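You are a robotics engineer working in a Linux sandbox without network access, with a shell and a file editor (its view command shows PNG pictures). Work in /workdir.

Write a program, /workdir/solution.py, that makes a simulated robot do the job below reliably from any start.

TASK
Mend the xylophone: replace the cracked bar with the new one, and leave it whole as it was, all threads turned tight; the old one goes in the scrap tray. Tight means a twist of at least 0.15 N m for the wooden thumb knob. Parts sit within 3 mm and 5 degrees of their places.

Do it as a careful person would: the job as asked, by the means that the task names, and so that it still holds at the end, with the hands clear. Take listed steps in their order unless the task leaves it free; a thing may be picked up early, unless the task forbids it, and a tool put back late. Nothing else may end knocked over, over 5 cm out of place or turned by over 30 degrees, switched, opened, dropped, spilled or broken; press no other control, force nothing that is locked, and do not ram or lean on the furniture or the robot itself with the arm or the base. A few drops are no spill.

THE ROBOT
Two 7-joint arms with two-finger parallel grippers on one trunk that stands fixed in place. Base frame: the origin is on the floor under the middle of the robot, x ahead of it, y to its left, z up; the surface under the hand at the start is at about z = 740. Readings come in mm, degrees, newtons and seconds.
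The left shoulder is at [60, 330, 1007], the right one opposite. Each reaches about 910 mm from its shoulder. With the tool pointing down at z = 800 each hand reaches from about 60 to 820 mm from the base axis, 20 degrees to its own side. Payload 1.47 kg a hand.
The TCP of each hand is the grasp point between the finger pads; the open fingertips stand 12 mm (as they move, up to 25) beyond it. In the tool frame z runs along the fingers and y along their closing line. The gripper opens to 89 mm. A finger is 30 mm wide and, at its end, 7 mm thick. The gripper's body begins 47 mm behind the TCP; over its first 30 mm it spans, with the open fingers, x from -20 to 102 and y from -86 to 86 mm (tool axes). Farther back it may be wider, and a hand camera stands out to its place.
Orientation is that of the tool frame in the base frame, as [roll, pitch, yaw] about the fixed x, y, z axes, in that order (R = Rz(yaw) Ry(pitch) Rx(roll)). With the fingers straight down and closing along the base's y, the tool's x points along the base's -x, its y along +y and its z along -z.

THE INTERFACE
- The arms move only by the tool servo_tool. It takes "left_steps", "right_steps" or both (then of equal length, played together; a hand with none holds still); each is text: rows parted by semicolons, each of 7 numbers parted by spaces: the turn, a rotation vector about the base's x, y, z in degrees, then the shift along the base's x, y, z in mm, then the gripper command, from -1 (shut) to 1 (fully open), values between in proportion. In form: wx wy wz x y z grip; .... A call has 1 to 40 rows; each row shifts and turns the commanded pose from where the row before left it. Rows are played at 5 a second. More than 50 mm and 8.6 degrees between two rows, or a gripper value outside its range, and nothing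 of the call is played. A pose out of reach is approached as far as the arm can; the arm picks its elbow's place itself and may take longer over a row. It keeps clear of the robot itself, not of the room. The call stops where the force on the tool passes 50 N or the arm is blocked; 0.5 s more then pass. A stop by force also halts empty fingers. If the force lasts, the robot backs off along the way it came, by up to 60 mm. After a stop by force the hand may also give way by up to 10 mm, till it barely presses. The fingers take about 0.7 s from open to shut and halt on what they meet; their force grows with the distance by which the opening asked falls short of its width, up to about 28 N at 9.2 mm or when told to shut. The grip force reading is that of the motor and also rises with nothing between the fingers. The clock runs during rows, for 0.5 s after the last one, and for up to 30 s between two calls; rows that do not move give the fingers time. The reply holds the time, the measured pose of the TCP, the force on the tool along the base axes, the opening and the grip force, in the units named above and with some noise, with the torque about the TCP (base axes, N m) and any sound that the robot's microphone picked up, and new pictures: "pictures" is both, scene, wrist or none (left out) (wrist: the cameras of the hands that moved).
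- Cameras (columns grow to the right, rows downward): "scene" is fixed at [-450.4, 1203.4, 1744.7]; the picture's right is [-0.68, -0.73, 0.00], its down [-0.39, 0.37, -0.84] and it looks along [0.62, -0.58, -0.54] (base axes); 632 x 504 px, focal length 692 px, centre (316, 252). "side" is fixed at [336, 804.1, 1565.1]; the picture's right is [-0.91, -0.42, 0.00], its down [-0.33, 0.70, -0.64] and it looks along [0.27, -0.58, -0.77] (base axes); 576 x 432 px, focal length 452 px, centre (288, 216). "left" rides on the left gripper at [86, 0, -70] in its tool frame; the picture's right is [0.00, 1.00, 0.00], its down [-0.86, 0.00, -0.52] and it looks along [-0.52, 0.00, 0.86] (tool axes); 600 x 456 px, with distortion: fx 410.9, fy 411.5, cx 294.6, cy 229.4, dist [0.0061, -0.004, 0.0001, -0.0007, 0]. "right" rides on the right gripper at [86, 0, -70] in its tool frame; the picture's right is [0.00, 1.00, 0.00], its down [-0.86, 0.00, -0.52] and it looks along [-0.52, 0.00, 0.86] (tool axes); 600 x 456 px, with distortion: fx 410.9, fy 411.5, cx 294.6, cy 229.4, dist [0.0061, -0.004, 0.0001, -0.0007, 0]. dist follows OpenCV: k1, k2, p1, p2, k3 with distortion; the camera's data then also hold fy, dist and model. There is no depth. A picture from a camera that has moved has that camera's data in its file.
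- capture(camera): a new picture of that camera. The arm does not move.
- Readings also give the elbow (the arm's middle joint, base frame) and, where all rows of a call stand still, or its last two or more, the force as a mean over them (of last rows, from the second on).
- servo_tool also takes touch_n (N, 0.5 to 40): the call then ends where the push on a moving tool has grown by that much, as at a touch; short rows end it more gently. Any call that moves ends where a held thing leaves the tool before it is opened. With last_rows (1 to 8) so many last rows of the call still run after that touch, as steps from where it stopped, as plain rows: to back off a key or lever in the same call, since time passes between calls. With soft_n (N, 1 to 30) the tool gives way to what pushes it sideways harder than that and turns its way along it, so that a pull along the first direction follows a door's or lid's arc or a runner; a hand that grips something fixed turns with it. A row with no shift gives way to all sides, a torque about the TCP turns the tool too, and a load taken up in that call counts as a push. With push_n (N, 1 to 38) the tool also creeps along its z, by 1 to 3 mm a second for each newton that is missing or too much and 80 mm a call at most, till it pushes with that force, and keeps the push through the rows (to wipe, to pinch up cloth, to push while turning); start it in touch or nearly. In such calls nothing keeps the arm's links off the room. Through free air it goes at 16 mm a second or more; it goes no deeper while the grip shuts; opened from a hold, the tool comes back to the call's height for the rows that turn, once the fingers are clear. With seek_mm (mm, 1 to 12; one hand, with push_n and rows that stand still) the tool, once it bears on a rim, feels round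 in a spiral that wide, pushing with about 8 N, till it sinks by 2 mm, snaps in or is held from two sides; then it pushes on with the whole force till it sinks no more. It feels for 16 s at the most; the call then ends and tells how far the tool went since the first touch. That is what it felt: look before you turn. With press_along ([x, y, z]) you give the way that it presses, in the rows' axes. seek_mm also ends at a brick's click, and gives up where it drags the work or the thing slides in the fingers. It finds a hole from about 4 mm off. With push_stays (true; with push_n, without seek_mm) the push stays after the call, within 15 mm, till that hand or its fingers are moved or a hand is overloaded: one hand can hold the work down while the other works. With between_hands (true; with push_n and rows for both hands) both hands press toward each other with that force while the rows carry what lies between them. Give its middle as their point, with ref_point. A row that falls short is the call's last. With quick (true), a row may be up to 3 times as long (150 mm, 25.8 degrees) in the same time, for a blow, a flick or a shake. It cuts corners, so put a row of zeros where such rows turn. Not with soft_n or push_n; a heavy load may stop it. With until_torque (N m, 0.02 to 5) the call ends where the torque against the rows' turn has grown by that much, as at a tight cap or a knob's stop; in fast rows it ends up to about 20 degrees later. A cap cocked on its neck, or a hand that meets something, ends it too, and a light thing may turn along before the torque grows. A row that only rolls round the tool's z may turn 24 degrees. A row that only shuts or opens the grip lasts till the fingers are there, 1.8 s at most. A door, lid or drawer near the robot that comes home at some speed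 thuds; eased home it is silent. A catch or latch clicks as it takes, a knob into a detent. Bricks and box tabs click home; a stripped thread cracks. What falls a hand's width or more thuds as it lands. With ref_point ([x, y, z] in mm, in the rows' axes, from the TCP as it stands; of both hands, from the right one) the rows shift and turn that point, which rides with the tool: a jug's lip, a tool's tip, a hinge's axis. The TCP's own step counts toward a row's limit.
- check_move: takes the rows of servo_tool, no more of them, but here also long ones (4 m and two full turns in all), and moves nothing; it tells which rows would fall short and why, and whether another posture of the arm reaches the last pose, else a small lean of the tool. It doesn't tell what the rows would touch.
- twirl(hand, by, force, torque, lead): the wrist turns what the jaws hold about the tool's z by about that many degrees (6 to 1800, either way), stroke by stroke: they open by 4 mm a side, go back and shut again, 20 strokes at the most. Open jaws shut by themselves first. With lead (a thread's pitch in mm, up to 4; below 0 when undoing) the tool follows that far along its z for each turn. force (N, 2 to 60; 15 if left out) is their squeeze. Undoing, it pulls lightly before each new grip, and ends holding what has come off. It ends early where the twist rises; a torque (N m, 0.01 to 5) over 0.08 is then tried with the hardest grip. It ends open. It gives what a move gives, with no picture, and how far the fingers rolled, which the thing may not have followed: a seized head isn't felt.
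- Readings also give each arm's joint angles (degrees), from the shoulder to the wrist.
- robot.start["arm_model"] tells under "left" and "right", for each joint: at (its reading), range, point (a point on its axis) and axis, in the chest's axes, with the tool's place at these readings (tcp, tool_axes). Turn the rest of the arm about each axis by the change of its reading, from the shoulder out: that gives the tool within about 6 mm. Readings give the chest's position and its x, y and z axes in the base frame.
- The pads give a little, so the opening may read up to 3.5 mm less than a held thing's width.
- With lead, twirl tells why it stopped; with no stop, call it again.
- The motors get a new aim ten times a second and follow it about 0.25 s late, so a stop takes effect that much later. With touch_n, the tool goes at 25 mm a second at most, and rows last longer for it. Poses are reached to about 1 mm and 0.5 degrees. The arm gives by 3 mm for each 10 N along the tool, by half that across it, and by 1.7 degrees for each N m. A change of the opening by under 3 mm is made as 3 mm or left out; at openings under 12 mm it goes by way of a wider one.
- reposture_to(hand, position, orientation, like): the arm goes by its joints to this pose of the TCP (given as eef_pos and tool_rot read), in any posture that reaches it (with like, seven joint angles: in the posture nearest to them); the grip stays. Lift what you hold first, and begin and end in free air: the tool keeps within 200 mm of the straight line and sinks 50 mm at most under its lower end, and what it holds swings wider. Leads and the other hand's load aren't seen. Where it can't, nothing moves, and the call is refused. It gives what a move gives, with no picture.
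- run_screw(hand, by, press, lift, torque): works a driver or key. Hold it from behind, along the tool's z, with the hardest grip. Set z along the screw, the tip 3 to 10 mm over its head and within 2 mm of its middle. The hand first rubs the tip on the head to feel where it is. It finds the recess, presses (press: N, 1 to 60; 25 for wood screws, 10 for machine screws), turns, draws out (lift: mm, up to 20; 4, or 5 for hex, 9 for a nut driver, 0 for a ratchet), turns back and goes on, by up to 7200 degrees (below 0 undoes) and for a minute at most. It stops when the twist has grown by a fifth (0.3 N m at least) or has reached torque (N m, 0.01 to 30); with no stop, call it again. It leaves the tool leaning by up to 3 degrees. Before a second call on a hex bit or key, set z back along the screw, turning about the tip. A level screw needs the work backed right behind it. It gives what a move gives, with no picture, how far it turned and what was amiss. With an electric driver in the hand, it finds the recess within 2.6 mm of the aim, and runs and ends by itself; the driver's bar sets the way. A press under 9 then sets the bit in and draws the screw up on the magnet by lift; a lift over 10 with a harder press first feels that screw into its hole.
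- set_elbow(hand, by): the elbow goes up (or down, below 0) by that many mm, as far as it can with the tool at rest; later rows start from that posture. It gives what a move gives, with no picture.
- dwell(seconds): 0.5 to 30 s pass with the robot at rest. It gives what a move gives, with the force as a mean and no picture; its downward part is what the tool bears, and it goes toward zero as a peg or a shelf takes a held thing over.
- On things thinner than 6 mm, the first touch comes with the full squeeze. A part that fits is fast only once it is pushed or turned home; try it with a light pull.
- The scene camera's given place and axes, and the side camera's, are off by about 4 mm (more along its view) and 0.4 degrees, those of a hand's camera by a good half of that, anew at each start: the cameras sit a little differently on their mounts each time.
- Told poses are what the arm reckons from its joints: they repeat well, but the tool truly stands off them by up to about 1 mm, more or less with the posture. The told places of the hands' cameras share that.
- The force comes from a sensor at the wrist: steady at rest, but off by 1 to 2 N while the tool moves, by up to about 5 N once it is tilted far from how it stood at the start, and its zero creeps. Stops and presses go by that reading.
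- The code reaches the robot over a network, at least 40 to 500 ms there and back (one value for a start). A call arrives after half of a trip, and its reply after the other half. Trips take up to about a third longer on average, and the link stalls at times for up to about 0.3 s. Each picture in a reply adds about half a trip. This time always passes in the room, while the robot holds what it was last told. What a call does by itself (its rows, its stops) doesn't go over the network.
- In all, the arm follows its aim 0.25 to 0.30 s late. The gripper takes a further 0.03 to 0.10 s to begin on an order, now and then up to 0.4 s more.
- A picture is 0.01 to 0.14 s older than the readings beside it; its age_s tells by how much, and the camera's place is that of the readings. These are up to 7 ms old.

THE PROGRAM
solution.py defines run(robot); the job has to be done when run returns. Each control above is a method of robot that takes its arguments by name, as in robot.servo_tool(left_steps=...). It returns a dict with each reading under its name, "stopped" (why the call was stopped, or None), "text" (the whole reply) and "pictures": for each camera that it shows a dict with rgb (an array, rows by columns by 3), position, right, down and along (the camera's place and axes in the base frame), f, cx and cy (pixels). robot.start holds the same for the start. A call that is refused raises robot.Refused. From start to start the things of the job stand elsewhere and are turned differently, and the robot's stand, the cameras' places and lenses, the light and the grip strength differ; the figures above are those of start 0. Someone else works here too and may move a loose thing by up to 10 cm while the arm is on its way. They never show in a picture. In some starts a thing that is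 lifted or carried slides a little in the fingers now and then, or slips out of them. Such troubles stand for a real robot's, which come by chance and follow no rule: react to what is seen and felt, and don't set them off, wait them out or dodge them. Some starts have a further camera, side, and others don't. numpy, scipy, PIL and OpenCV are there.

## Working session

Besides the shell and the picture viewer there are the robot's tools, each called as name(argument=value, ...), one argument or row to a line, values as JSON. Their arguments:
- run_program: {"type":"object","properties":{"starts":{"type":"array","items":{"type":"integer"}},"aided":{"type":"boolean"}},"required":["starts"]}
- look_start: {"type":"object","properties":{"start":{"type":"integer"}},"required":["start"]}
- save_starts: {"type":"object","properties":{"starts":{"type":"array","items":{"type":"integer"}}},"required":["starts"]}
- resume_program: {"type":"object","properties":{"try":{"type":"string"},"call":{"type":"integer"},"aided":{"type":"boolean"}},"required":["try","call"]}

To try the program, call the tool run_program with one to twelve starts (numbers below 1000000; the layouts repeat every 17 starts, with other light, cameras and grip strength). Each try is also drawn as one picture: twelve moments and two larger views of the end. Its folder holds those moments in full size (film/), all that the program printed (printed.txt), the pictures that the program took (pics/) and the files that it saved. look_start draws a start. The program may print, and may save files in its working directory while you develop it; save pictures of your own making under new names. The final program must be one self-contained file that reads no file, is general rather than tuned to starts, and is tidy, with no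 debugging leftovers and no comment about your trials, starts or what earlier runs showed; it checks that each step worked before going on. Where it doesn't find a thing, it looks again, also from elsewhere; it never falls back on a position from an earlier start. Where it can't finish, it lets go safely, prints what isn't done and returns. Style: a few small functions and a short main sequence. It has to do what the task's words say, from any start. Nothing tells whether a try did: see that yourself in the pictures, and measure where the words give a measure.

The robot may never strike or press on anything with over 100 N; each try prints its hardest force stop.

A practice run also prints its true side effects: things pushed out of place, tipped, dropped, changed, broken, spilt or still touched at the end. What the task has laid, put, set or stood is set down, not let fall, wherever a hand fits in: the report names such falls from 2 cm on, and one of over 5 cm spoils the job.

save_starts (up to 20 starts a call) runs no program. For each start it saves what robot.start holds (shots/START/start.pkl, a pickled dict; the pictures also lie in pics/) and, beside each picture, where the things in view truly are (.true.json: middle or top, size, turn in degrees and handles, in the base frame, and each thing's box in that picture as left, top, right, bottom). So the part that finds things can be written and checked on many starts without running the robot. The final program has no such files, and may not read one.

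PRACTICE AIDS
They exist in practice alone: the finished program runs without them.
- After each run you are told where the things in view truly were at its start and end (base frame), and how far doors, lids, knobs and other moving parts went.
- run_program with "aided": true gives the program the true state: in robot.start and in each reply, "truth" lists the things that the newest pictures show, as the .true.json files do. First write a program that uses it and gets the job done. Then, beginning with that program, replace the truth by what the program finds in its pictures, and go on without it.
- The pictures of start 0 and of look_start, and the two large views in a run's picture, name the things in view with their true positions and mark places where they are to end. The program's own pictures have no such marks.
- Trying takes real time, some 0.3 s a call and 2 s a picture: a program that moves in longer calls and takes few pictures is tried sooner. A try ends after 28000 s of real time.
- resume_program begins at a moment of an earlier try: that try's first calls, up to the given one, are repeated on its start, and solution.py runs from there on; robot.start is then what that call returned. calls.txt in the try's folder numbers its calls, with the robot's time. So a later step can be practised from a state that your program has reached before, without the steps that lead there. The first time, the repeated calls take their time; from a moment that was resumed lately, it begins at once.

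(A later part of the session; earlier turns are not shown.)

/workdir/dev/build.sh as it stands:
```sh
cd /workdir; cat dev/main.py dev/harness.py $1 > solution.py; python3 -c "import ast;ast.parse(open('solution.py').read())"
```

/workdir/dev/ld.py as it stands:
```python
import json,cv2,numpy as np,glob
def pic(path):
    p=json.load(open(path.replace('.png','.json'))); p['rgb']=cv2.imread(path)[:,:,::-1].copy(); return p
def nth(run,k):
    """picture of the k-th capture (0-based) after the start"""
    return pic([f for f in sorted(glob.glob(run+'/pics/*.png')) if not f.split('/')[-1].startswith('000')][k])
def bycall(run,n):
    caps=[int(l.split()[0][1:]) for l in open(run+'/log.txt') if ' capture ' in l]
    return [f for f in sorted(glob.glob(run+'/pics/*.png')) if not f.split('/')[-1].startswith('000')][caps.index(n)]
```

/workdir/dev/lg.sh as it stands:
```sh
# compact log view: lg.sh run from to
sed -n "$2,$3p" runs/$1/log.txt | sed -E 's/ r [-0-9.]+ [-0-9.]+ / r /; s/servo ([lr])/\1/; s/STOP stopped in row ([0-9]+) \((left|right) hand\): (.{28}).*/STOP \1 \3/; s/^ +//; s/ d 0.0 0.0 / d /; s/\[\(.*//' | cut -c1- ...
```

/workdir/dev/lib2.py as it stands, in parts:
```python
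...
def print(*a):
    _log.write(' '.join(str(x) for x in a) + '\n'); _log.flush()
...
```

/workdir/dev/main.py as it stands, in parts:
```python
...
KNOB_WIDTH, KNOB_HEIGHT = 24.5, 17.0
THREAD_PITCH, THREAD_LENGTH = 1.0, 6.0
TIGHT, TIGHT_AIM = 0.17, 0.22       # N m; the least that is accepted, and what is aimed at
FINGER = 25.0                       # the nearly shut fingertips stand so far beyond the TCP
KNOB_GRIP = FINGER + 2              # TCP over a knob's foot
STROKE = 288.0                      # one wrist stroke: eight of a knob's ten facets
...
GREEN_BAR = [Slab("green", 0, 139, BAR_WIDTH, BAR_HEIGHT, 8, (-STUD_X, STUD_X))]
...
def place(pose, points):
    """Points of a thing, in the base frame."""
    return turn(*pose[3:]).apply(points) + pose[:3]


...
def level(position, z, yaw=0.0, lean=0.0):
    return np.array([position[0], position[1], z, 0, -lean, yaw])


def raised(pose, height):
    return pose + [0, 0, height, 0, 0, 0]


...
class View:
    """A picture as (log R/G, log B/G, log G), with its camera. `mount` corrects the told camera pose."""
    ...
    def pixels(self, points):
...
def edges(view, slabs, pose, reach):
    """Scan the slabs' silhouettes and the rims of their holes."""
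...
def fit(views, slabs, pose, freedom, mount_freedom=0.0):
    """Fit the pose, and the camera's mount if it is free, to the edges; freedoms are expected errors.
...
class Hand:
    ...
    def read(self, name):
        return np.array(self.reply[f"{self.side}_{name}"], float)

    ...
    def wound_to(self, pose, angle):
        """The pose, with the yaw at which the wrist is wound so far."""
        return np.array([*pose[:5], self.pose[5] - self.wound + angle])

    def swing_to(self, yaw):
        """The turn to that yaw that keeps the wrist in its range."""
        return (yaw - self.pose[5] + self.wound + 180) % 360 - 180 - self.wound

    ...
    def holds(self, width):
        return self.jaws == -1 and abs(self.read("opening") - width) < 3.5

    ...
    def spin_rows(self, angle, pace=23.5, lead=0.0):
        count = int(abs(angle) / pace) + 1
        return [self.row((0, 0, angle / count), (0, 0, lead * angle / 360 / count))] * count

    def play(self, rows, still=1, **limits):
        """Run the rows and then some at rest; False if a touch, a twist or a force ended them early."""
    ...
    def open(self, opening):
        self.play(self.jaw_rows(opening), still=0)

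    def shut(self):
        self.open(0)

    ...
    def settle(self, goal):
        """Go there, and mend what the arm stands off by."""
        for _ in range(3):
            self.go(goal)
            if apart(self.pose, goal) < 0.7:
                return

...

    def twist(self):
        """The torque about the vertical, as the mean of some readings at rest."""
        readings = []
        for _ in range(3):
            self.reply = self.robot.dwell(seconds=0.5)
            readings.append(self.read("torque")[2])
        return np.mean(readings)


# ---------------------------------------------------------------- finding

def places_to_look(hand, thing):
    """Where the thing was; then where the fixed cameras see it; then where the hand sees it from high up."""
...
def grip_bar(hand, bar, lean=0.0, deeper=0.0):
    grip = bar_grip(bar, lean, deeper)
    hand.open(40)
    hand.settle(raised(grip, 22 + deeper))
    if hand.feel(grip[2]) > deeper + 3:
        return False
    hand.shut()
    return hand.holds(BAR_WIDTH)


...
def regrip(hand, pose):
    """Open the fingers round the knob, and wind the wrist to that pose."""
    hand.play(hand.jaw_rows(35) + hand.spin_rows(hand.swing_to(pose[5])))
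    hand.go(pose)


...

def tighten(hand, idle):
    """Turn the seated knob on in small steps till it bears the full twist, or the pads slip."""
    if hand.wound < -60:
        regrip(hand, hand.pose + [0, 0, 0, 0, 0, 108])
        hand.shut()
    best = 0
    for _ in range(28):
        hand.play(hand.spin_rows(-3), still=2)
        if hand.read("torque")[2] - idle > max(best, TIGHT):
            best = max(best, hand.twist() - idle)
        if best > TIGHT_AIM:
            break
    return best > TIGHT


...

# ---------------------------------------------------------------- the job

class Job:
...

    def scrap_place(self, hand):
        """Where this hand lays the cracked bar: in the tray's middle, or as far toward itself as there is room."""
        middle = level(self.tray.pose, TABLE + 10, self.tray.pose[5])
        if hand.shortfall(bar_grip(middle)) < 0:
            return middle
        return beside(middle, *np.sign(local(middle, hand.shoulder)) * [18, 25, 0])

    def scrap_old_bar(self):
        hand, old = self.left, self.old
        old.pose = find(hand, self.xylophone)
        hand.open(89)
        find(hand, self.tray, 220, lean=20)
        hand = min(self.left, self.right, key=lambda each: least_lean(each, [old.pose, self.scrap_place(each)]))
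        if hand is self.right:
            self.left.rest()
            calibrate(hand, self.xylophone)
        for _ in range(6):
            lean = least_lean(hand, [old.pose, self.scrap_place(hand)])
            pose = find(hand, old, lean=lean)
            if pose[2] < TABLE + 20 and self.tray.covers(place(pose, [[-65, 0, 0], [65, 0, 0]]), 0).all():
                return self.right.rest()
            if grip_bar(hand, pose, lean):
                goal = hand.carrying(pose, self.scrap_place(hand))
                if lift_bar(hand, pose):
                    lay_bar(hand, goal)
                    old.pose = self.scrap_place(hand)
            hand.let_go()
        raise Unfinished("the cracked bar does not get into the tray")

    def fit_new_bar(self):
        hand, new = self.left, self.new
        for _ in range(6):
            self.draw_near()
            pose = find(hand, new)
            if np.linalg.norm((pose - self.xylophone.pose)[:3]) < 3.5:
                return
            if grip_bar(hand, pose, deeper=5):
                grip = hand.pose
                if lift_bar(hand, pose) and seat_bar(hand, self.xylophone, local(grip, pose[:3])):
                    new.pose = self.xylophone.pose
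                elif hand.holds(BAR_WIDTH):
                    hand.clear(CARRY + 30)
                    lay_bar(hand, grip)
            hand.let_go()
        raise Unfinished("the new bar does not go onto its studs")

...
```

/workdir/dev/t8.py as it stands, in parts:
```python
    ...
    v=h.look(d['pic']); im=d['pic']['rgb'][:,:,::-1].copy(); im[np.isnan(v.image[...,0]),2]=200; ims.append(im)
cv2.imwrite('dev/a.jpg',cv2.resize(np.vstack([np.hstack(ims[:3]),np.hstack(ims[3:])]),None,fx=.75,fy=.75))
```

run_program(
  starts=[0,17,34,51],
  aided=true,
)

```text
start 0: the program ran to its end; ended at 116 s after 57 calls; force stops 0; side effects: none; picture: runs/017_start0/film.png
truly, at the start (base frame, mm): toy xylophone middle [641.0, 255.0, 765.0], turned -90.0 degrees; red bar middle [641.0, 363.0, 776.0], turned -90.0 degrees; orange bar middle [641.0, 309.0, 776.0], turned -90.0 degrees; yellow bar middle [641.0, 255.0, 776.0], turned -90.0 degrees; new bar middle [647.0, 558.0, 758.0], turned -98.0 degrees; blue bar middle [641.0, 147.0, 776.0], turned -90.0 degrees; wooden thumb knob middle [591.0, 363.0, 790.0], turned -90.0 degrees; wooden thumb knob middle [690.0, 363.0, 790.0], turned -90.0 degrees; wooden thumb knob middle [594.0, 309.0, 790.0], turned -90.0 degrees; wooden thumb knob middle [687.0, 309.0, 790.0], turned -90.0 degrees; wooden thumb knob middle [597.0, 255.0, 790.0], turned -90.0 degrees; wooden thumb knob middle [684.0, 255.0, 790.0], turned -90.0 degrees; wooden thumb knob middle [600.0, 201.0, 790.0], turned -90.0 degrees; wooden thumb knob middle [681.0, 201.0, 790.0], turned -90.0 degrees; wooden thumb knob middle [603.0, 147.0, 790.0], turned -90.0 degrees; wooden thumb knob middle [678.0, 147.0, 790.0],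 turned -90.0 degrees
truly, at the end (base frame, mm): toy xylophone middle [638.0, 253.0, 765.0], turned -90.0 degrees; red bar middle [639.0, 361.0, 776.0], turned -90.0 degrees; orange bar middle [638.0, 307.0, 776.0], turned -90.0 degrees; yellow bar middle [638.0, 253.0, 776.0], turned -90.0 degrees; new bar middle [647.0, 558.0, 758.0], turned -98.0 degrees; blue bar middle [637.0, 145.0, 776.0], turned -90.0 degrees; wooden thumb knob middle [589.0, 362.0, 790.0], turned -90.0 degrees; wooden thumb knob middle [688.0, 361.0, 790.0], turned -90.0 degrees; wooden thumb knob middle [592.0, 308.0, 790.0], turned -90.0 degrees; wooden thumb knob middle [685.0, 307.0, 790.0], turned -90.0 degrees; wooden thumb knob middle [594.0, 254.0, 790.0], turned -90.0 degrees; wooden thumb knob middle [681.0, 253.0, 790.0], turned -90.0 degrees; wooden thumb knob middle [597.0, 200.0, 790.0], turned -99.0 degrees; wooden thumb knob middle [678.0, 199.0, 790.0], turned -90.0 degrees; wooden thumb knob middle [600.0, 146.0, 790.0], turned -90.0 degrees; wooden thumb knob middle [674.0, 145.0, 790.0], turned -90.0 degrees

start 17: the program ran to its end; ended at 110 s after 57 calls; force stops 0; side effects: none; picture: runs/017_start17/film.png
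truly, at the start (base frame, mm): toy xylophone middle [641.0, 255.0, 765.0], turned -90.0 degrees; red bar middle [641.0, 363.0, 776.0], turned -90.0 degrees; orange bar middle [641.0, 309.0, 776.0], turned -90.0 degrees; yellow bar middle [641.0, 255.0, 776.0], turned -90.0 degrees; new bar middle [647.0, 558.0, 758.0], turned -98.0 degrees; blue bar middle [641.0, 147.0, 776.0], turned -90.0 degrees; wooden thumb knob middle [591.0, 363.0, 790.0], turned -90.0 degrees; wooden thumb knob middle [690.0, 363.0, 790.0], turned -90.0 degrees; wooden thumb knob middle [594.0, 309.0, 790.0], turned -90.0 degrees; wooden thumb knob middle [687.0, 309.0, 790.0], turned -90.0 degrees; wooden thumb knob middle [597.0, 255.0, 790.0], turned -90.0 degrees; wooden thumb knob middle [684.0, 255.0, 790.0], turned -90.0 degrees; wooden thumb knob middle [600.0, 201.0, 790.0], turned -90.0 degrees; wooden thumb knob middle [681.0, 201.0, 790.0], turned -90.0 degrees; wooden thumb knob middle [603.0, 147.0, 790.0], turned -90.0 degrees; wooden thumb knob middle [678.0, 147.0, 790.0], turned -90.0 degrees
truly, at the end (base frame, mm): toy xylophone middle [640.0, 256.0, 765.0], turned -91.0 degrees; red bar middle [641.0, 364.0, 776.0], turned -91.0 degrees; orange bar middle [640.0, 310.0, 776.0], turned -91.0 degrees; yellow bar middle [640.0, 256.0, 776.0], turned -91.0 degrees; new bar middle [647.0, 558.0, 758.0], turned -98.0 degrees; blue bar middle [638.0, 148.0, 776.0], turned -91.0 degrees; wooden thumb knob middle [591.0, 365.0, 790.0], turned -91.0 degrees; wooden thumb knob middle [691.0, 364.0, 790.0], turned -91.0 degrees; wooden thumb knob middle [594.0, 311.0, 790.0], turned -91.0 degrees; wooden thumb knob middle [687.0, 310.0, 790.0], turned -91.0 degrees; wooden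 thumb knob middle [596.0, 257.0, 790.0], turned -91.0 degrees; wooden thumb knob middle [683.0, 256.0, 790.0], turned -91.0 degrees; wooden thumb knob middle [599.0, 203.0, 790.0], turned -100.0 degrees; wooden thumb knob middle [679.0, 202.0, 790.0], turned -91.0 degrees; wooden thumb knob middle [601.0, 149.0, 790.0], turned -91.0 degrees; wooden thumb knob middle [675.0, 148.0, 790.0], turned -91.0 degrees

start 34: the program ran to its end; ended at 93 s after 57 calls; force stops 0; side effects: none; picture: runs/017_start34/film.png
truly, at the start (base frame, mm): toy xylophone middle [641.0, 255.0, 765.0], turned -90.0 degrees; red bar middle [641.0, 363.0, 776.0], turned -90.0 degrees; orange bar middle [641.0, 309.0, 776.0], turned -90.0 degrees; yellow bar middle [641.0, 255.0, 776.0], turned -90.0 degrees; new bar middle [647.0, 558.0, 758.0], turned -98.0 degrees; blue bar middle [641.0, 147.0, 776.0], turned -90.0 degrees; wooden thumb knob middle [591.0, 363.0, 790.0], turned -90.0 degrees; wooden thumb knob middle [690.0, 363.0, 790.0], turned -90.0 degrees; wooden thumb knob middle [594.0, 309.0, 790.0], turned -90.0 degrees; wooden thumb knob middle [687.0, 309.0, 790.0], turned -90.0 degrees; wooden thumb knob middle [597.0, 255.0, 790.0], turned -90.0 degrees; wooden thumb knob middle [684.0, 255.0, 790.0], turned -90.0 degrees; wooden thumb knob middle [600.0, 201.0, 790.0], turned -90.0 degrees; wooden thumb knob middle [681.0, 201.0, 790.0], turned -90.0 degrees; wooden thumb knob middle [603.0, 147.0, 790.0], turned -90.0 degrees; wooden thumb knob middle [678.0, 147.0, 790.0], turned -90.0 degrees
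truly, at the end (base frame, mm): toy xylophone middle [641.0, 255.0, 765.0], turned -90.0 degrees; red bar middle [641.0, 363.0, 776.0], turned -90.0 degrees; orange bar middle [641.0, 309.0, 776.0], turned -90.0 degrees; yellow bar middle [641.0, 255.0, 776.0], turned -90.0 degrees; new bar middle [647.0, 558.0, 758.0], turned -98.0 degrees; blue bar middle [640.0, 147.0, 776.0], turned -90.0 degrees; wooden thumb knob middle [591.0, 363.0, 790.0], turned -90.0 degrees; wooden thumb knob middle [691.0, 363.0, 790.0], turned -90.0 degrees; wooden thumb knob middle [594.0, 309.0, 790.0], turned -90.0 degrees; wooden thumb knob middle [687.0, 309.0, 790.0], turned -90.0 degrees; wooden thumb knob middle [597.0, 255.0, 790.0], turned -90.0 degrees; wooden thumb knob middle [684.0, 255.0, 790.0], turned -90.0 degrees; wooden thumb knob middle [600.0, 201.0, 790.0], turned -100.0 degrees; wooden thumb knob middle [681.0, 201.0, 790.0], turned -90.0 degrees; wooden thumb knob middle [603.0, 147.0, 790.0], turned -90.0 degrees; wooden thumb knob middle [678.0, 147.0, 790.0], turned -90.0 degrees

start 51: the program ran to its end; ended at 92 s after 57 calls; force stops 0; side effects: none; picture: runs/017_start51/film.png
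truly, at the start (base frame, mm): toy xylophone middle [641.0, 255.0, 765.0], turned -90.0 degrees; red bar middle [641.0, 363.0, 776.0], turned -90.0 degrees; orange bar middle [641.0, 309.0, 776.0], turned -90.0 degrees; yellow bar middle [641.0, 255.0, 776.0], turned -90.0 degrees; new bar middle [647.0, 558.0, 758.0], turned -98.0 degrees; blue bar middle [641.0, 147.0, 776.0], turned -90.0 degrees; wooden thumb knob middle [591.0, 363.0, 790.0], turned -90.0 degrees; wooden thumb knob middle [690.0, 363.0, 790.0], turned -90.0 degrees; wooden thumb knob middle [594.0, 309.0, 790.0], turned -90.0 degrees; wooden thumb knob middle [687.0, 309.0, 790.0], turned -90.0 degrees; wooden thumb knob middle [597.0, 255.0, 790.0], turned -90.0 degrees; wooden thumb knob middle [684.0, 255.0, 790.0], turned -90.0 degrees; wooden thumb knob middle [600.0, 201.0, 790.0], turned -90.0 degrees; wooden thumb knob middle [681.0, 201.0, 790.0], turned -90.0 degrees; wooden thumb knob middle [603.0, 147.0, 790.0], turned -90.0 degrees; wooden thumb knob middle [678.0, 147.0, 790.0], turned -90.0 degrees
truly, at the end (base frame, mm): toy xylophone middle [640.0, 254.0, 765.0], turned -90.0 degrees; red bar middle [640.0, 362.0, 776.0], turned -90.0 degrees; orange bar middle [640.0, 308.0, 776.0], turned -90.0 degrees; yellow bar middle [640.0, 254.0, 776.0], turned -90.0 degrees; new bar middle [647.0, 558.0, 758.0], turned -98.0 degrees; blue bar middle [639.0, 146.0, 776.0], turned -90.0 degrees; wooden thumb knob middle [591.0, 363.0, 790.0], turned -90.0 degrees; wooden thumb knob middle [690.0, 362.0, 790.0], turned -90.0 degrees; wooden thumb knob middle [593.0, 309.0, 790.0], turned -90.0 degrees; wooden thumb knob middle [687.0, 308.0, 790.0], turned -90.0 degrees; wooden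 thumb knob middle [596.0, 255.0, 790.0], turned -90.0 degrees; wooden thumb knob middle [683.0, 254.0, 790.0], turned -90.0 degrees; wooden thumb knob middle [599.0, 201.0, 790.0], turned -99.0 degrees; wooden thumb knob middle [680.0, 200.0, 790.0], turned -90.0 degrees; wooden thumb knob middle [602.0, 147.0, 790.0], turned -90.0 degrees; wooden thumb knob middle [676.0, 146.0, 790.0], turned -90.0 degrees
```

```bash
cd /workdir; for r in runs/017_*; do echo == $r; grep RESULT $r/log.txt | cut -c8-330; done
```

```text
== runs/017_start0
start knob-xylo yaw 0.0 xylo [641.0, 255.0, 765.0] -90.0 knob [600.0, 201.0, 790.0] gf 0.2 t 0.0
loosened knob-xylo yaw 108.0 xylo [640.0, 254.0, 765.0] -90.0 knob [600.0, 201.0, 791.0] gf 27.8 t 23.8
twirl {'by': 200, 'torque': 0.2, 'lead': 1} the twist at the wrist rose to the torque asked for | fingers rolled: 114.0 strokes: 3 stopped: the twist at the wrist rose to the torque asked for
twirl .2 knob-xylo yaw -6.0 xylo [640.0, 254.0, 765.0] -90.0 knob [600.0, 200.0, 790.0] gf 0.0 t 41.6
loosened knob-xylo yaw 97.0 xylo [640.0, 254.0, 765.0] -90.0 knob [599.0, 200.0, 791.0] gf 28.7 t 49.7
twirl {'by': 200, 'torque': 0.3, 'lead': 1} the twist at the wrist rose to the torque asked for | fingers rolled: 114.0 strokes: 3 stopped: the twist at the wrist rose to the torque asked for
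twirl .3 knob-xylo yaw -10.0 xylo [640.0, 254.0, 765.0] -90.0 knob [599.0, 200.0, 790.0] gf 0.1 t 67.8
loosened knob-xylo yaw 65.0 xylo [639.0, 254.0, 765.0] -90.0 knob [599.0, 200.0, 791.0] gf 28.4 t 75.6
fast .1 knob-xylo yaw -1.0 xylo [639.0, 253.0, 765.0] -90.0 knob [598.0, 200.0, 790.0] gf 27.7 t 80.6
+54 slow knob-xylo yaw -9.0 xylo [639.0, 254.0, 765.0] -90.0 knob [598.0, 200.0, 790.0] gf 27.9 t 86.2
open knob-xylo yaw -9.0 xylo [639.0, 253.0, 765.0] -90.0 knob [598.0, 200.0, 790.0] gf 0.1 t 88.1
loosened knob-xylo yaw 61.0 xylo [638.0, 253.0, 765.0] -90.0 knob [598.0, 199.0, 791.0] gf 28.3 t 95.8
slow .18 knob-xylo yaw 0.0 xylo [638.0, 253.0, 765.0] -90.0 knob [598.0, 200.0, 790.0] gf 27.9 t 102.4
+54 mid knob-xylo yaw -9.0 xylo [638.0, 253.0, 765.0] -90.0 knob [598.0, 200.0, 790.0] gf 27.5 t 106.2
open knob-xylo yaw -9.0 xylo [638.0, 253.0, 765.0] -90.0 knob [598.0, 200.0, 790.0] gf 0.1 t 108.1
check .2 False knob-xylo yaw -9.0 xylo [638.0, 253.0, 765.0] -90.0 knob [597.0, 200.0, 790.0] gf 27.6 t 112.3
== runs/017_start17
start knob-xylo yaw 0.0 xylo [641.0, 255.0, 765.0] -90.0 knob [600.0, 201.0, 790.0] gf 0.0 t 0.0
loosened knob-xylo yaw 105.0 xylo [641.0, 255.0, 765.0] -90.0 knob [600.0, 201.0, 791.0] gf 27.8 t 22.1
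twirl {'by': 200, 'torque': 0.2, 'lead': 1} the twist at the wrist rose to the torque asked for | fingers rolled: 126.0 strokes: 3 stopped: the twist at the wrist rose to the torque asked for
twirl .2 knob-xylo yaw -10.0 xylo [640.0, 255.0, 765.0] -90.0 knob [600.0, 201.0, 790.0] gf 0.2 t 40.4
loosened knob-xylo yaw 69.0 xylo [640.0, 255.0, 765.0] -90.0 knob [600.0, 202.0, 791.0] gf 27.9 t 47.5
twirl {'by': 200, 'torque': 0.3, 'lead': 1} the twist at the wrist rose to the torque asked for | fingers rolled: 82.0 strokes: 3 stopped: the twist at the wrist rose to the torque asked for
twirl .3 knob-xylo yaw -11.0 xylo [640.0, 255.0, 765.0] -90.0 knob [600.0, 202.0, 790.0] gf 0.1 t 63.9
loosened knob-xylo yaw 70.0 xylo [640.0, 256.0, 765.0] -90.0 knob [600.0, 202.0, 791.0] gf 28.0 t 70.9
fast .1 knob-xylo yaw 0.0 xylo [640.0, 256.0, 765.0] -90.0 knob [599.0, 202.0, 790.0] gf 27.9 t 75.8
+54 slow knob-xylo yaw -10.0 xylo [640.0, 256.0, 765.0] -90.0 knob [599.0, 202.0, 790.0] gf 27.7 t 81.2
open knob-xylo yaw -10.0 xylo [640.0, 256.0, 765.0] -90.0 knob [599.0, 202.0, 790.0] gf 0.1 t 82.9
loosened knob-xylo yaw 100.0 xylo [640.0, 256.0, 765.0] -91.0 knob [599.0, 203.0, 791.0] gf 28.2 t 89.8
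slow .18 knob-xylo yaw 1.0 xylo [640.0, 256.0, 765.0] -91.0 knob [599.0, 203.0, 790.0] gf 27.5 t 98.0
+54 mid knob-xylo yaw -9.0 xylo [640.0, 256.0, 765.0] -91.0 knob [599.0, 203.0, 790.0] gf 28.2 t 101.5
open knob-xylo yaw -9.0 xylo [640.0, 256.0, 765.0] -91.0 knob [599.0, 203.0, 790.0] gf 0.0 t 103.2
check .2 False knob-xylo yaw -9.0 xylo [640.0, 256.0, 765.0] -91.0 knob [599.0, 203.0, 790.0] gf 27.9 t 106.9
== runs/017_start34
start knob-xylo yaw 0.0 xylo [641.0, 255.0, 765.0] -90.0 knob [600.0, 201.0, 790.0] gf 0.0 t 0.0
loosened knob-xylo yaw 109.0 xylo [641.0, 255.0, 765.0] -90.0 knob [600.0, 201.0, 791.0] gf 27.6 t 19.5
twirl {'by': 200, 'torque': 0.2, 'lead': 1} the twist at the wrist rose to the torque asked for | fingers rolled: 107.0 strokes: 3 stopped: the twist at the wrist rose to the torque asked for
twirl .2 knob-xylo yaw -4.0 xylo [641.0, 255.0, 765.0] -90.0 knob [600.0, 201.0, 790.0] gf 0.0 t 36.0
loosened knob-xylo yaw 104.0 xylo [641.0, 255.0, 765.0] -90.0 knob [600.0, 201.0, 791.0] gf 27.8 t 41.4
twirl {'by': 200, 'torque': 0.3, 'lead': 1} the twist at the wrist rose to the torque asked for | fingers rolled: 113.0 strokes: 3 stopped: the twist at the wrist rose to the torque asked for
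twirl .3 knob-xylo yaw -10.0 xylo [640.0, 255.0, 765.0] -90.0 knob [600.0, 201.0, 790.0] gf 0.1 t 58.2
loosened knob-xylo yaw 68.0 xylo [640.0, 255.0, 765.0] -90.0 knob [600.0, 201.0, 791.0] gf 28.0 t 63.6
fast .1 knob-xylo yaw 5.0 xylo [641.0, 255.0, 765.0] -90.0 knob [600.0, 201.0, 790.0] gf 28.0 t 67.7
+54 slow knob-xylo yaw -10.0 xylo [641.0, 255.0, 765.0] -90.0 knob [600.0, 201.0, 790.0] gf 27.8 t 72.4
open knob-xylo yaw -10.0 xylo [641.0, 255.0, 765.0] -90.0 knob [600.0, 201.0, 790.0] gf 0.1 t 73.5
loosened knob-xylo yaw 66.0 xylo [641.0, 255.0, 765.0] -90.0 knob [600.0, 201.0, 791.0] gf 27.6 t 78.7
slow .18 knob-xylo yaw 0.0 xylo [641.0, 255.0, 765.0] -90.0 knob [600.0, 201.0, 790.0] gf 27.2 t 84.0
+54 mid knob-xylo yaw -10.0 xylo [641.0, 255.0, 765.0] -90.0 knob [600.0, 201.0, 790.0] gf 27.4 t 86.9
open knob-xylo yaw -10.0 xylo [641.0, 255.0, 765.0] -90.0 knob [600.0, 201.0, 790.0] gf 0.1 t 88.0
check .2 False knob-xylo yaw -10.0 xylo [641.0, 255.0, 765.0] -90.0 knob [600.0, 201.0, 790.0] gf 28.0 t 90.7
== runs/017_start51
start knob-xylo yaw 0.0 xylo [641.0, 255.0, 765.0] -90.0 knob [600.0, 201.0, 790.0] gf 0.1 t 0.0
loosened knob-xylo yaw 108.0 xylo [640.0, 255.0, 765.0] -90.0 knob [600.0, 201.0, 791.0] gf 27.9 t 20.5
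twirl {'by': 200, 'torque': 0.2, 'lead': 1} the twist at the wrist rose to the torque asked for | fingers rolled: 113.0 strokes: 3 stopped: the twist at the wrist rose to the torque asked for
twirl .2 knob-xylo yaw -8.0 xylo [640.0, 255.0, 765.0] -90.0 knob [600.0, 201.0, 790.0] gf 0.0 t 37.7
loosened knob-xylo yaw 64.0 xylo [640.0, 255.0, 765.0] -90.0 knob [599.0, 201.0, 791.0] gf 27.8 t 43.5
twirl {'by': 200, 'torque': 0.3, 'lead': 1} None | fingers rolled: 200.0 strokes: 2
twirl .3 knob-xylo yaw -10.0 xylo [640.0, 255.0, 765.0] -90.0 knob [599.0, 201.0, 790.0] gf 0.1 t 54.5
loosened knob-xylo yaw 60.0 xylo [640.0, 254.0, 765.0] -90.0 knob [599.0, 201.0, 791.0] gf 27.7 t 60.7
fast .1 knob-xylo yaw 3.0 xylo [639.0, 254.0, 765.0] -90.0 knob [599.0, 201.0, 790.0] gf 27.5 t 64.6
+54 slow knob-xylo yaw -8.0 xylo [639.0, 254.0, 765.0] -90.0 knob [599.0, 201.0, 790.0] gf 27.9 t 69.4
open knob-xylo yaw -8.0 xylo [639.0, 254.0, 765.0] -90.0 knob [599.0, 201.0, 790.0] gf 0.1 t 70.7
loosened knob-xylo yaw 70.0 xylo [639.0, 254.0, 765.0] -90.0 knob [599.0, 201.0, 791.0] gf 28.0 t 76.2
slow .18 knob-xylo yaw 0.0 xylo [640.0, 254.0, 765.0] -90.0 knob [599.0, 201.0, 790.0] gf 27.3 t 81.9
+54 mid knob-xylo yaw -9.0 xylo [640.0, 254.0, 765.0] -90.0 knob [599.0, 201.0, 790.0] gf 28.2 t 85.0
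open knob-xylo yaw -9.0 xylo [640.0, 254.0, 765.0] -90.0 knob [599.0, 201.0, 790.0] gf 0.1 t 86.2
check .2 False knob-xylo yaw -9.0 xylo [640.0, 254.0, 765.0] -90.0 knob [599.0, 201.0, 790.0] gf 27.6 t 88.9
```

```bash
cd /workdir && sh dev/lg.sh 016_start0 190 270 175 | grep -v "^[<>] \(find\|draw\)" | cut -c1-150
```

```text
< least_lean (left, ([639.4 200. 776. -0. 0. -0.6], [623. -48.7 750. 0. -0. 4.6])) = 0
#109 300.0 l 9 d 87.5 259.4 -82.7 -6.8 | p 639.0 200.3 876.3 r -0.8 J7 19.0 F 0.0 0.2 -0.1 T 0.0 op 88.8 
#110 capture left 
< match (pic110, cracked bar) = ([623.9 200. 765. 0. 0. 0. ], 0.74)
< fit ((pic110), (green)) = ([637.3 199.9 778.1 0. -3.4 -0.8], [-1.9 -1. -4.2 0.3 0.2 0.2], 31.69)
> grip_bar (left, [637.3 199.9 778.1 0. -3.4 -0.8], 0) 
#111 302.4 l 1 d 0.0 0.0 | p 638.8 199.8 876.4 r -0.8 J7 19.1 F 0.1 0.2 0.0 T 0.0 op 40.5 
#112 303.9 l 3 d -2.7 0.1 -55.8 0.0 | p 636.3 200.1 820.6 r -0.8 J7 21.0 F -0.1 0.4 0.1 T 0.01 op 40.5 
#113 306.7 l 9 d -22.0 0.0 | p 635.9 200.1 799.2 r -0.7 J7 21.5 F 0.1 0.2 0.1 T 0.0 op 40.5 
#114 308.0 l 1 d 0.0 0.0 | p 636.7 200.7 799.1 r -0.7 J7 21.5 F -0.1 0.2 0.2 T 0.0 op 34.0 
< grip_bar  = True
> lift_bar (left, [637.3 199.9 778.1 0. -3.4 -0.8]) 
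#115 311.8 l 14 d 33.9 0.0 | p 635.9 200.2 832.5 r -0.7 J7 20.5 F 0.1 0.1 -0.4 T 0.0 op 34.0 
< lift_bar  = True
> lay_bar (left, [623.6 -47.9 771. -0.1 0.4 4.6]) 
#116 314.9 l 11 d -12.4 -248.1 0.0 5.3 | p 624.6 -47.8 831.9 r 4.8 J7 45.2 F -0.1 0.4 -0.3 T 0.01 op 34.0 
#117 320.6 l 28 d -68.9 0.0 | p 624.3 -47.7 776.9 r 4.8 J7 46.6 F 0.1 0.4 0.6 T 0.02 op 34.0 STOP 24 the force on the tool change
< lay_bar  = None
#118 322.2 l 1 d 0.0 0.0 | p 624.3 -47.8 776.9 r 4.8 J7 46.6 F 0.1 0.2 0.2 T 0.01 op 40.5 
#119 324.1 l 5 d 83.1 0.0 | p 624.2 -47.4 860.1 r 4.8 J7 45.5 F 0.0 0.2 0.1 T 0.01 op 40.5 
< least_lean (left, ([623. -48.7 750. 0. -0. 4.6], [623. -48.7 750. 0. -0. 4.6])) = 0
#120 325.5 l 2 d -1.2 -1.3 -10.1 -0.2 | p 623.3 -49.4 850.1 r 4.5 J7 45.3 F 0.5 0.2 0.2 T 0.01 op 40.5 
#121 capture left 
< match (pic121, cracked bar) = ([627.4 -48.7 765. 0. 0. 6. ], 0.77)
< fit ((pic121), (green)) = ([625.8 -48.6 749.9 0. -0.4 5.4], [-1.9 -1. -4.2 0.3 0.2 0.2], 57.00)
#122 327.6 r 2 d 0.2 -0.6 0.2 0.0 | p 349.3 -419.6 1000.1 r -180.0 J7 -174.5 F 0.2 -0.4 -0.3 T 0.02 op 88.8 
< scrap_old_bar  = None
> fit_new_bar (_) 
#123 329.0 l 2 d 9.9 0.0 | p 622.5 -49.1 859.8 r 4.5 J7 45.2 F 0.0 0.0 -0.1 T 0.01 op 40.5 
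#124 331.6 l 8 d 16.9 249.1 16.2 -5.1 | p 640.0 200.4 876.6 r -0.8 J7 17.9 F -0.1 0.1 0.0 T 0.01 op 40.5 
#125 capture left 
< match (pic125, xylophone) = ([635.9 200. 776. 0. 0. 0. ], 0.39)
< fit ((pic125), (red, orange, yellow, blue)) = ([639.6 200.3 776. 0. 0. -0.6], [-1.9 -1. -4.2 0.3 0.2 0.2], 48.08)
#126 335.9 l 10 d 6.2 357.8 -19.9 -7.2 | p 645.7 559.2 856.4 r -7.8 J7 -24.5 F 0.1 0.3 -0.2 T 0.02 op 40.5 
#127 capture left 
< match (pic127, new bar) = ([646.2 558.2 765. 0. 0. -6. ], 0.89)
< fit ((pic127), (green)) = ([646.2 557.8 756.7 0. 0.3 -8. ], [-1.9 -1. -4.2 0.3 0.2 0.2], 71.84)
> grip_bar (left, [646.2 557.8 756.7 0. 0.3 -8. ]) {'deeper': 5}
#128 337.8 l 1 d 0.0 0.0 | p 646.3 558.4 856.3 r -7.9 J7 -24.4 F -0.1 0.3 0.0 T 0.01 op 40.5 
#129 339.3 l 3 d 0.0 -0.6 -57.1 -0.1 | p 646.1 557.6 799.0 r -7.9 J7 -22.9 F 0.0 0.4 0.1 T 0.02 op 40.5 
#130 342.5 l 11 d -26.8 0.0 | p 646.0 557.7 772.2 r -7.8 J7 -22.6 F 0.0 0.3 0.2 T 0.02 op 40.5 
#131 343.8 l 1 d 0.0 0.0 | p 646.1 557.7 772.6 r -7.9 J7 -22.6 F -0.2 0.2 0.4 T 0.01 op 34.0 
< grip_bar  = True
> lift_bar (left, [646.2 557.8 756.7 0. 0.3 -8. ]) 
#132 349.4 l 23 d 55.3 0.0 | p 646.3 557.3 827.8 r -7.9 J7 -23.4 F 0.2 0.2 -0.2 T 0.02 op 34.0 
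< lift_bar  = True
> seat_bar (left, xylophone, [ 0.2 0.1 -15.9]) 
#133 353.5 l 16 d -6.9 -357.0 0.1 7.3 | p 639.2 200.1 828.1 r -0.8 J7 18.4 F -0.2 0.1 -0.3 T 0.01 op 34.0 
#134 capture left 
< fit ((pic134), (green)) = ([640.2 199.8 813.1 -0.3 0.1 -0.9], [-1.9 -1. -4.2 0.3 0.2 0.2], 49.08)
< match (pic134, xylophone) = ([636.1 196.8 776. 0. 0. 0. ], 0.24)
< fit ((pic134), (red, orange, yellow, blue)) = ([639.7 200.1 775.8 0. 0. -0.4], [-1.9 -1. -4.2 0.3 0.2 0.2], 45.49)
#135 359.1 l 17 d -40.3 0.0 | p 638.9 200.2 790.7 r -0.8 J7 19.8 F 0.2 0.3 0.2 T 0.02 op 34.0 STOP 17 the force on the tool change
< seat_bar  = True
#136 360.5 l 1 d 0.0 0.0 | p 639.0 200.3 790.7 r -0.8 J7 19.8 F 0.0 0.4 0.1 T 0.01 op 40.0 
#137 362.2 l 4 d 69.3 0.0 | p 639.1 201.2 860.1 r -0.8 J7 18.2 F 0.1 0.3 0.1 T 0.0 op 40.0 
#138 363.6 l 2 d 0.6 -1.1 15.7 0.4 | p 639.2 199.6 875.5 r -0.3 J7 18.9 F 0.0 0.2 0.1 T 0.01 op 40.0 
#139 capture left 
< match (pic139, xylophone) = ([636.2 200.1 776. 0. 0. 0. ], 0.38)
< fit ((pic139), (red, orange, yellow, blue)) = ([639.8 200.4 776. 0. 0. -0.6], [-1.9 -1. -4.2 0.3 0.2 0.2], 46.34)
#140 366.1 l 2 d 0.5 0.5 0.3 -0.1 | p 639.9 200.6 875.5 r -0.3 J7 18.4 F 0.0 0.2 0.2 T 0.01 op 40.0 
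#141 capture left 
< match (pic141, new bar) = ([624.2 200.1 765. 0. 0. 0. ], 0.84)
< fit ((pic141), (green)) = ([637.5 200. 778. 0. -3.7 -1.2], [-1.9 -1. -4.2 0.3 0.2 0.2], 28.26)
< fit_new_bar  = None
```

```bash
cd /workdir && cat > dev/t11.py <<'E'
import sys; sys.path.insert(0,'dev')
from main import *
from ld import *
np.set_printoptions(precision=1,suppress=True,linewidth=150)
run='runs/016_start0'; mount=np.array([-1.9,-1.,-4.2,.3,.2,.2])
plain=[GREEN_BAR[0]._replace(holes=())]
for n,near in ((110,[624,200,765,0,0,0]),(141,[624,200,765,0,0,0]),(121,[627,-48,765,0,0,6]),(127,[646,558,765,0,0,-6])):
    for sl in (GREEN_BAR,plain):
        v=View(pic(bycall(run,n)),mount); p,_,s=fit([v],sl,np.array(near,float),[8,8,15,.3,3,4]); p2,_,s2=fit([v],sl,p,[8,8,15,.3,3,4]); print(n,len(sl[0].holes),p,round(s),p2,round(s2))
v=View(pic(bycall(run,141)),mount); im=pic(bycall(run,141))['rgb'][:,:,::-1].copy(); im=cv2.resize(im,None,fx=2,fy=2)
for p,c in ((np.array([639.8,200.4,776,0,0,-.6]),(0,0,255)),):
    pts,nr,px,ac=edges(v,plain,p,2.5)
    for q in v.pixels(place(p,pts)): cv2.circle(im,tuple((q*2+.5).astype(int)),1,c,-1)
    for q in px: cv2.circle(im,tuple((q*2+.5).astype(int)),1,(255,255,0),-1)
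cv2.imwrite('dev/a.jpg',im[:,300:900])
E
python3 dev/t11.py
```

```text
110 2 [637.5 200.1 778.1   0.   -3.4  -0.8] 32 [639.4 200.1 778.6   0.1  -2.1  -0.6] 42
110 0 [639.3 200.1 777.8   0.1  -1.7  -0.6] 36 [639.3 200.1 777.9   0.2  -1.7  -0.6] 36
141 2 [637.6 200.2 777.9   0.   -3.8  -1.2] 28 [640.1 200.2 778.5   0.   -2.   -1.1] 42
141 0 [640.  200.2 777.8   0.   -1.7  -1. ] 36 [640.1 200.2 777.9   0.1  -1.7  -1. ] 36
121 2 [625.9 -48.4 749.9   0.   -0.4   5.4] 57 [625.9 -48.4 749.9   0.   -0.4   5.4] 57
121 0 [625.6 -48.5 750.7   0.1  -1.3   5.4] 35 [625.6 -48.5 750.7   0.1  -1.4   5.4] 35
127 2 [646.4 557.9 756.7   0.    0.3  -8. ] 72 [646.4 557.9 756.6   0.    0.3  -8. ] 72
127 0 [646.3 557.9 757.8  -0.   -0.8  -8. ] 36 [646.3 557.9 757.8  -0.   -0.8  -8. ] 36
```

View /workdir/dev/a.jpg

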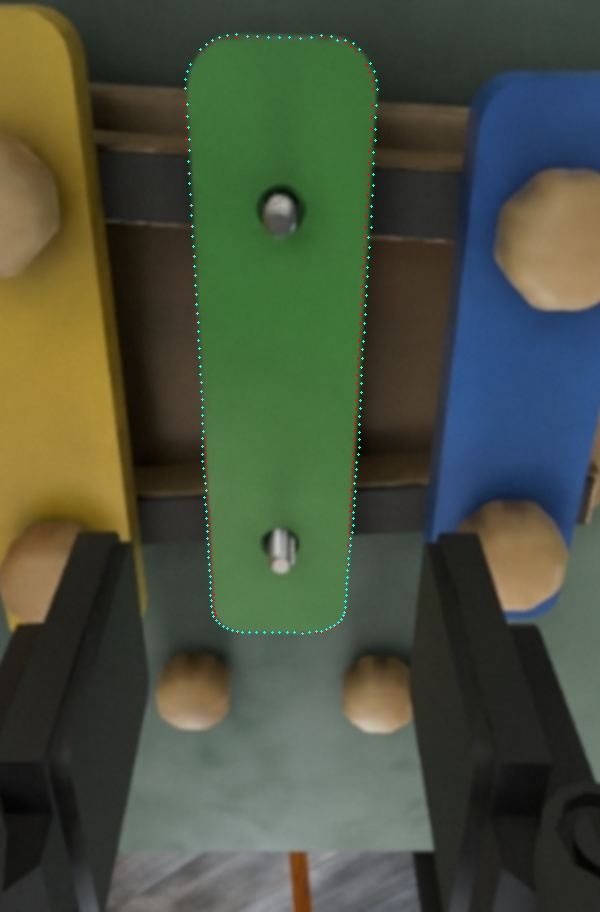

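```bash
cd /workdir && python3 - <<'E'
s=open('dev/main.py').read()
old=s[s.index('def tighten('):s.index('# ---------------------------------------------------------------- the job')]
new='''def tighten(hand):
    """Turn the seated knob till it stands the full twist, then as far on as the pads take it."""
    regrip(hand, hand.wound_to(hand.pose, 90))
    hand.shut()
    if hand.play(hand.spin_rows(-60, pace=3), until_torque=TIGHT):
        return False
    hand.play(hand.spin_rows(-36, pace=3))
    return hand.holds(KNOB_WIDTH)


def screw_down(hand, grip):
    """Run the started knob down its stud to the pose `grip`; True if it is tight, and not before its seat."""
    grip = hand.wound_to(level(hand.pose, grip[2]), STROKE / 2)
    left = THREAD_LENGTH - THREAD_PITCH * STROKE / 360
    for _ in range(14):
        regrip(hand, raised(grip, max(left, 0)))
        hand.shut()
        easy = hand.play(hand.spin_rows(-STROKE, lead=THREAD_PITCH), until_torque=TIGHT / 2)
        left -= THREAD_PITCH * hand.swing_to(grip[5]) / 360
        if not easy and tighten(hand):
            return left < 1.5
    return False


'''
s=s.replace(old,new)
s=s.replace('''TIGHT, TIGHT_AIM = 0.17, 0.22       # N m; the least that is accepted, and what is aimed at
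''','''TIGHT = 0.2                         # N m; the twist asked for, with a margin
''')
old=s[s.index('\n    def twist(self):'):s.index('\n\n# ---------------------------------------------------------------- finding')]
s=s.replace(old,'')
s=s.replace('''    hand.settle(raised(grip, 22 + deeper))
''','''    hand.settle(raised(grip, 33))
''')
s=s.replace('''            if grip_bar(hand, pose, lean):
                goal''','''            if self.on_studs(pose):
                pose = self.xylophone.pose
            if grip_bar(hand, pose, lean):
                goal''')
s=s.replace('''            if np.linalg.norm((pose - self.xylophone.pose)[:3]) < 3.5:
''','''            if self.on_studs(pose):
''')
s=s.replace('''    def scrap_place(self, hand):''','''    def on_studs(self, bar):
        return np.linalg.norm((bar - self.xylophone.pose)[:3]) < 6 and abs(bar[5] - self.xylophone.pose[5]) < 4

    def scrap_place(self, hand):''')
open('dev/main.py','w').write(s)
E
sh dev/build.sh
```

```text
(no output)
```

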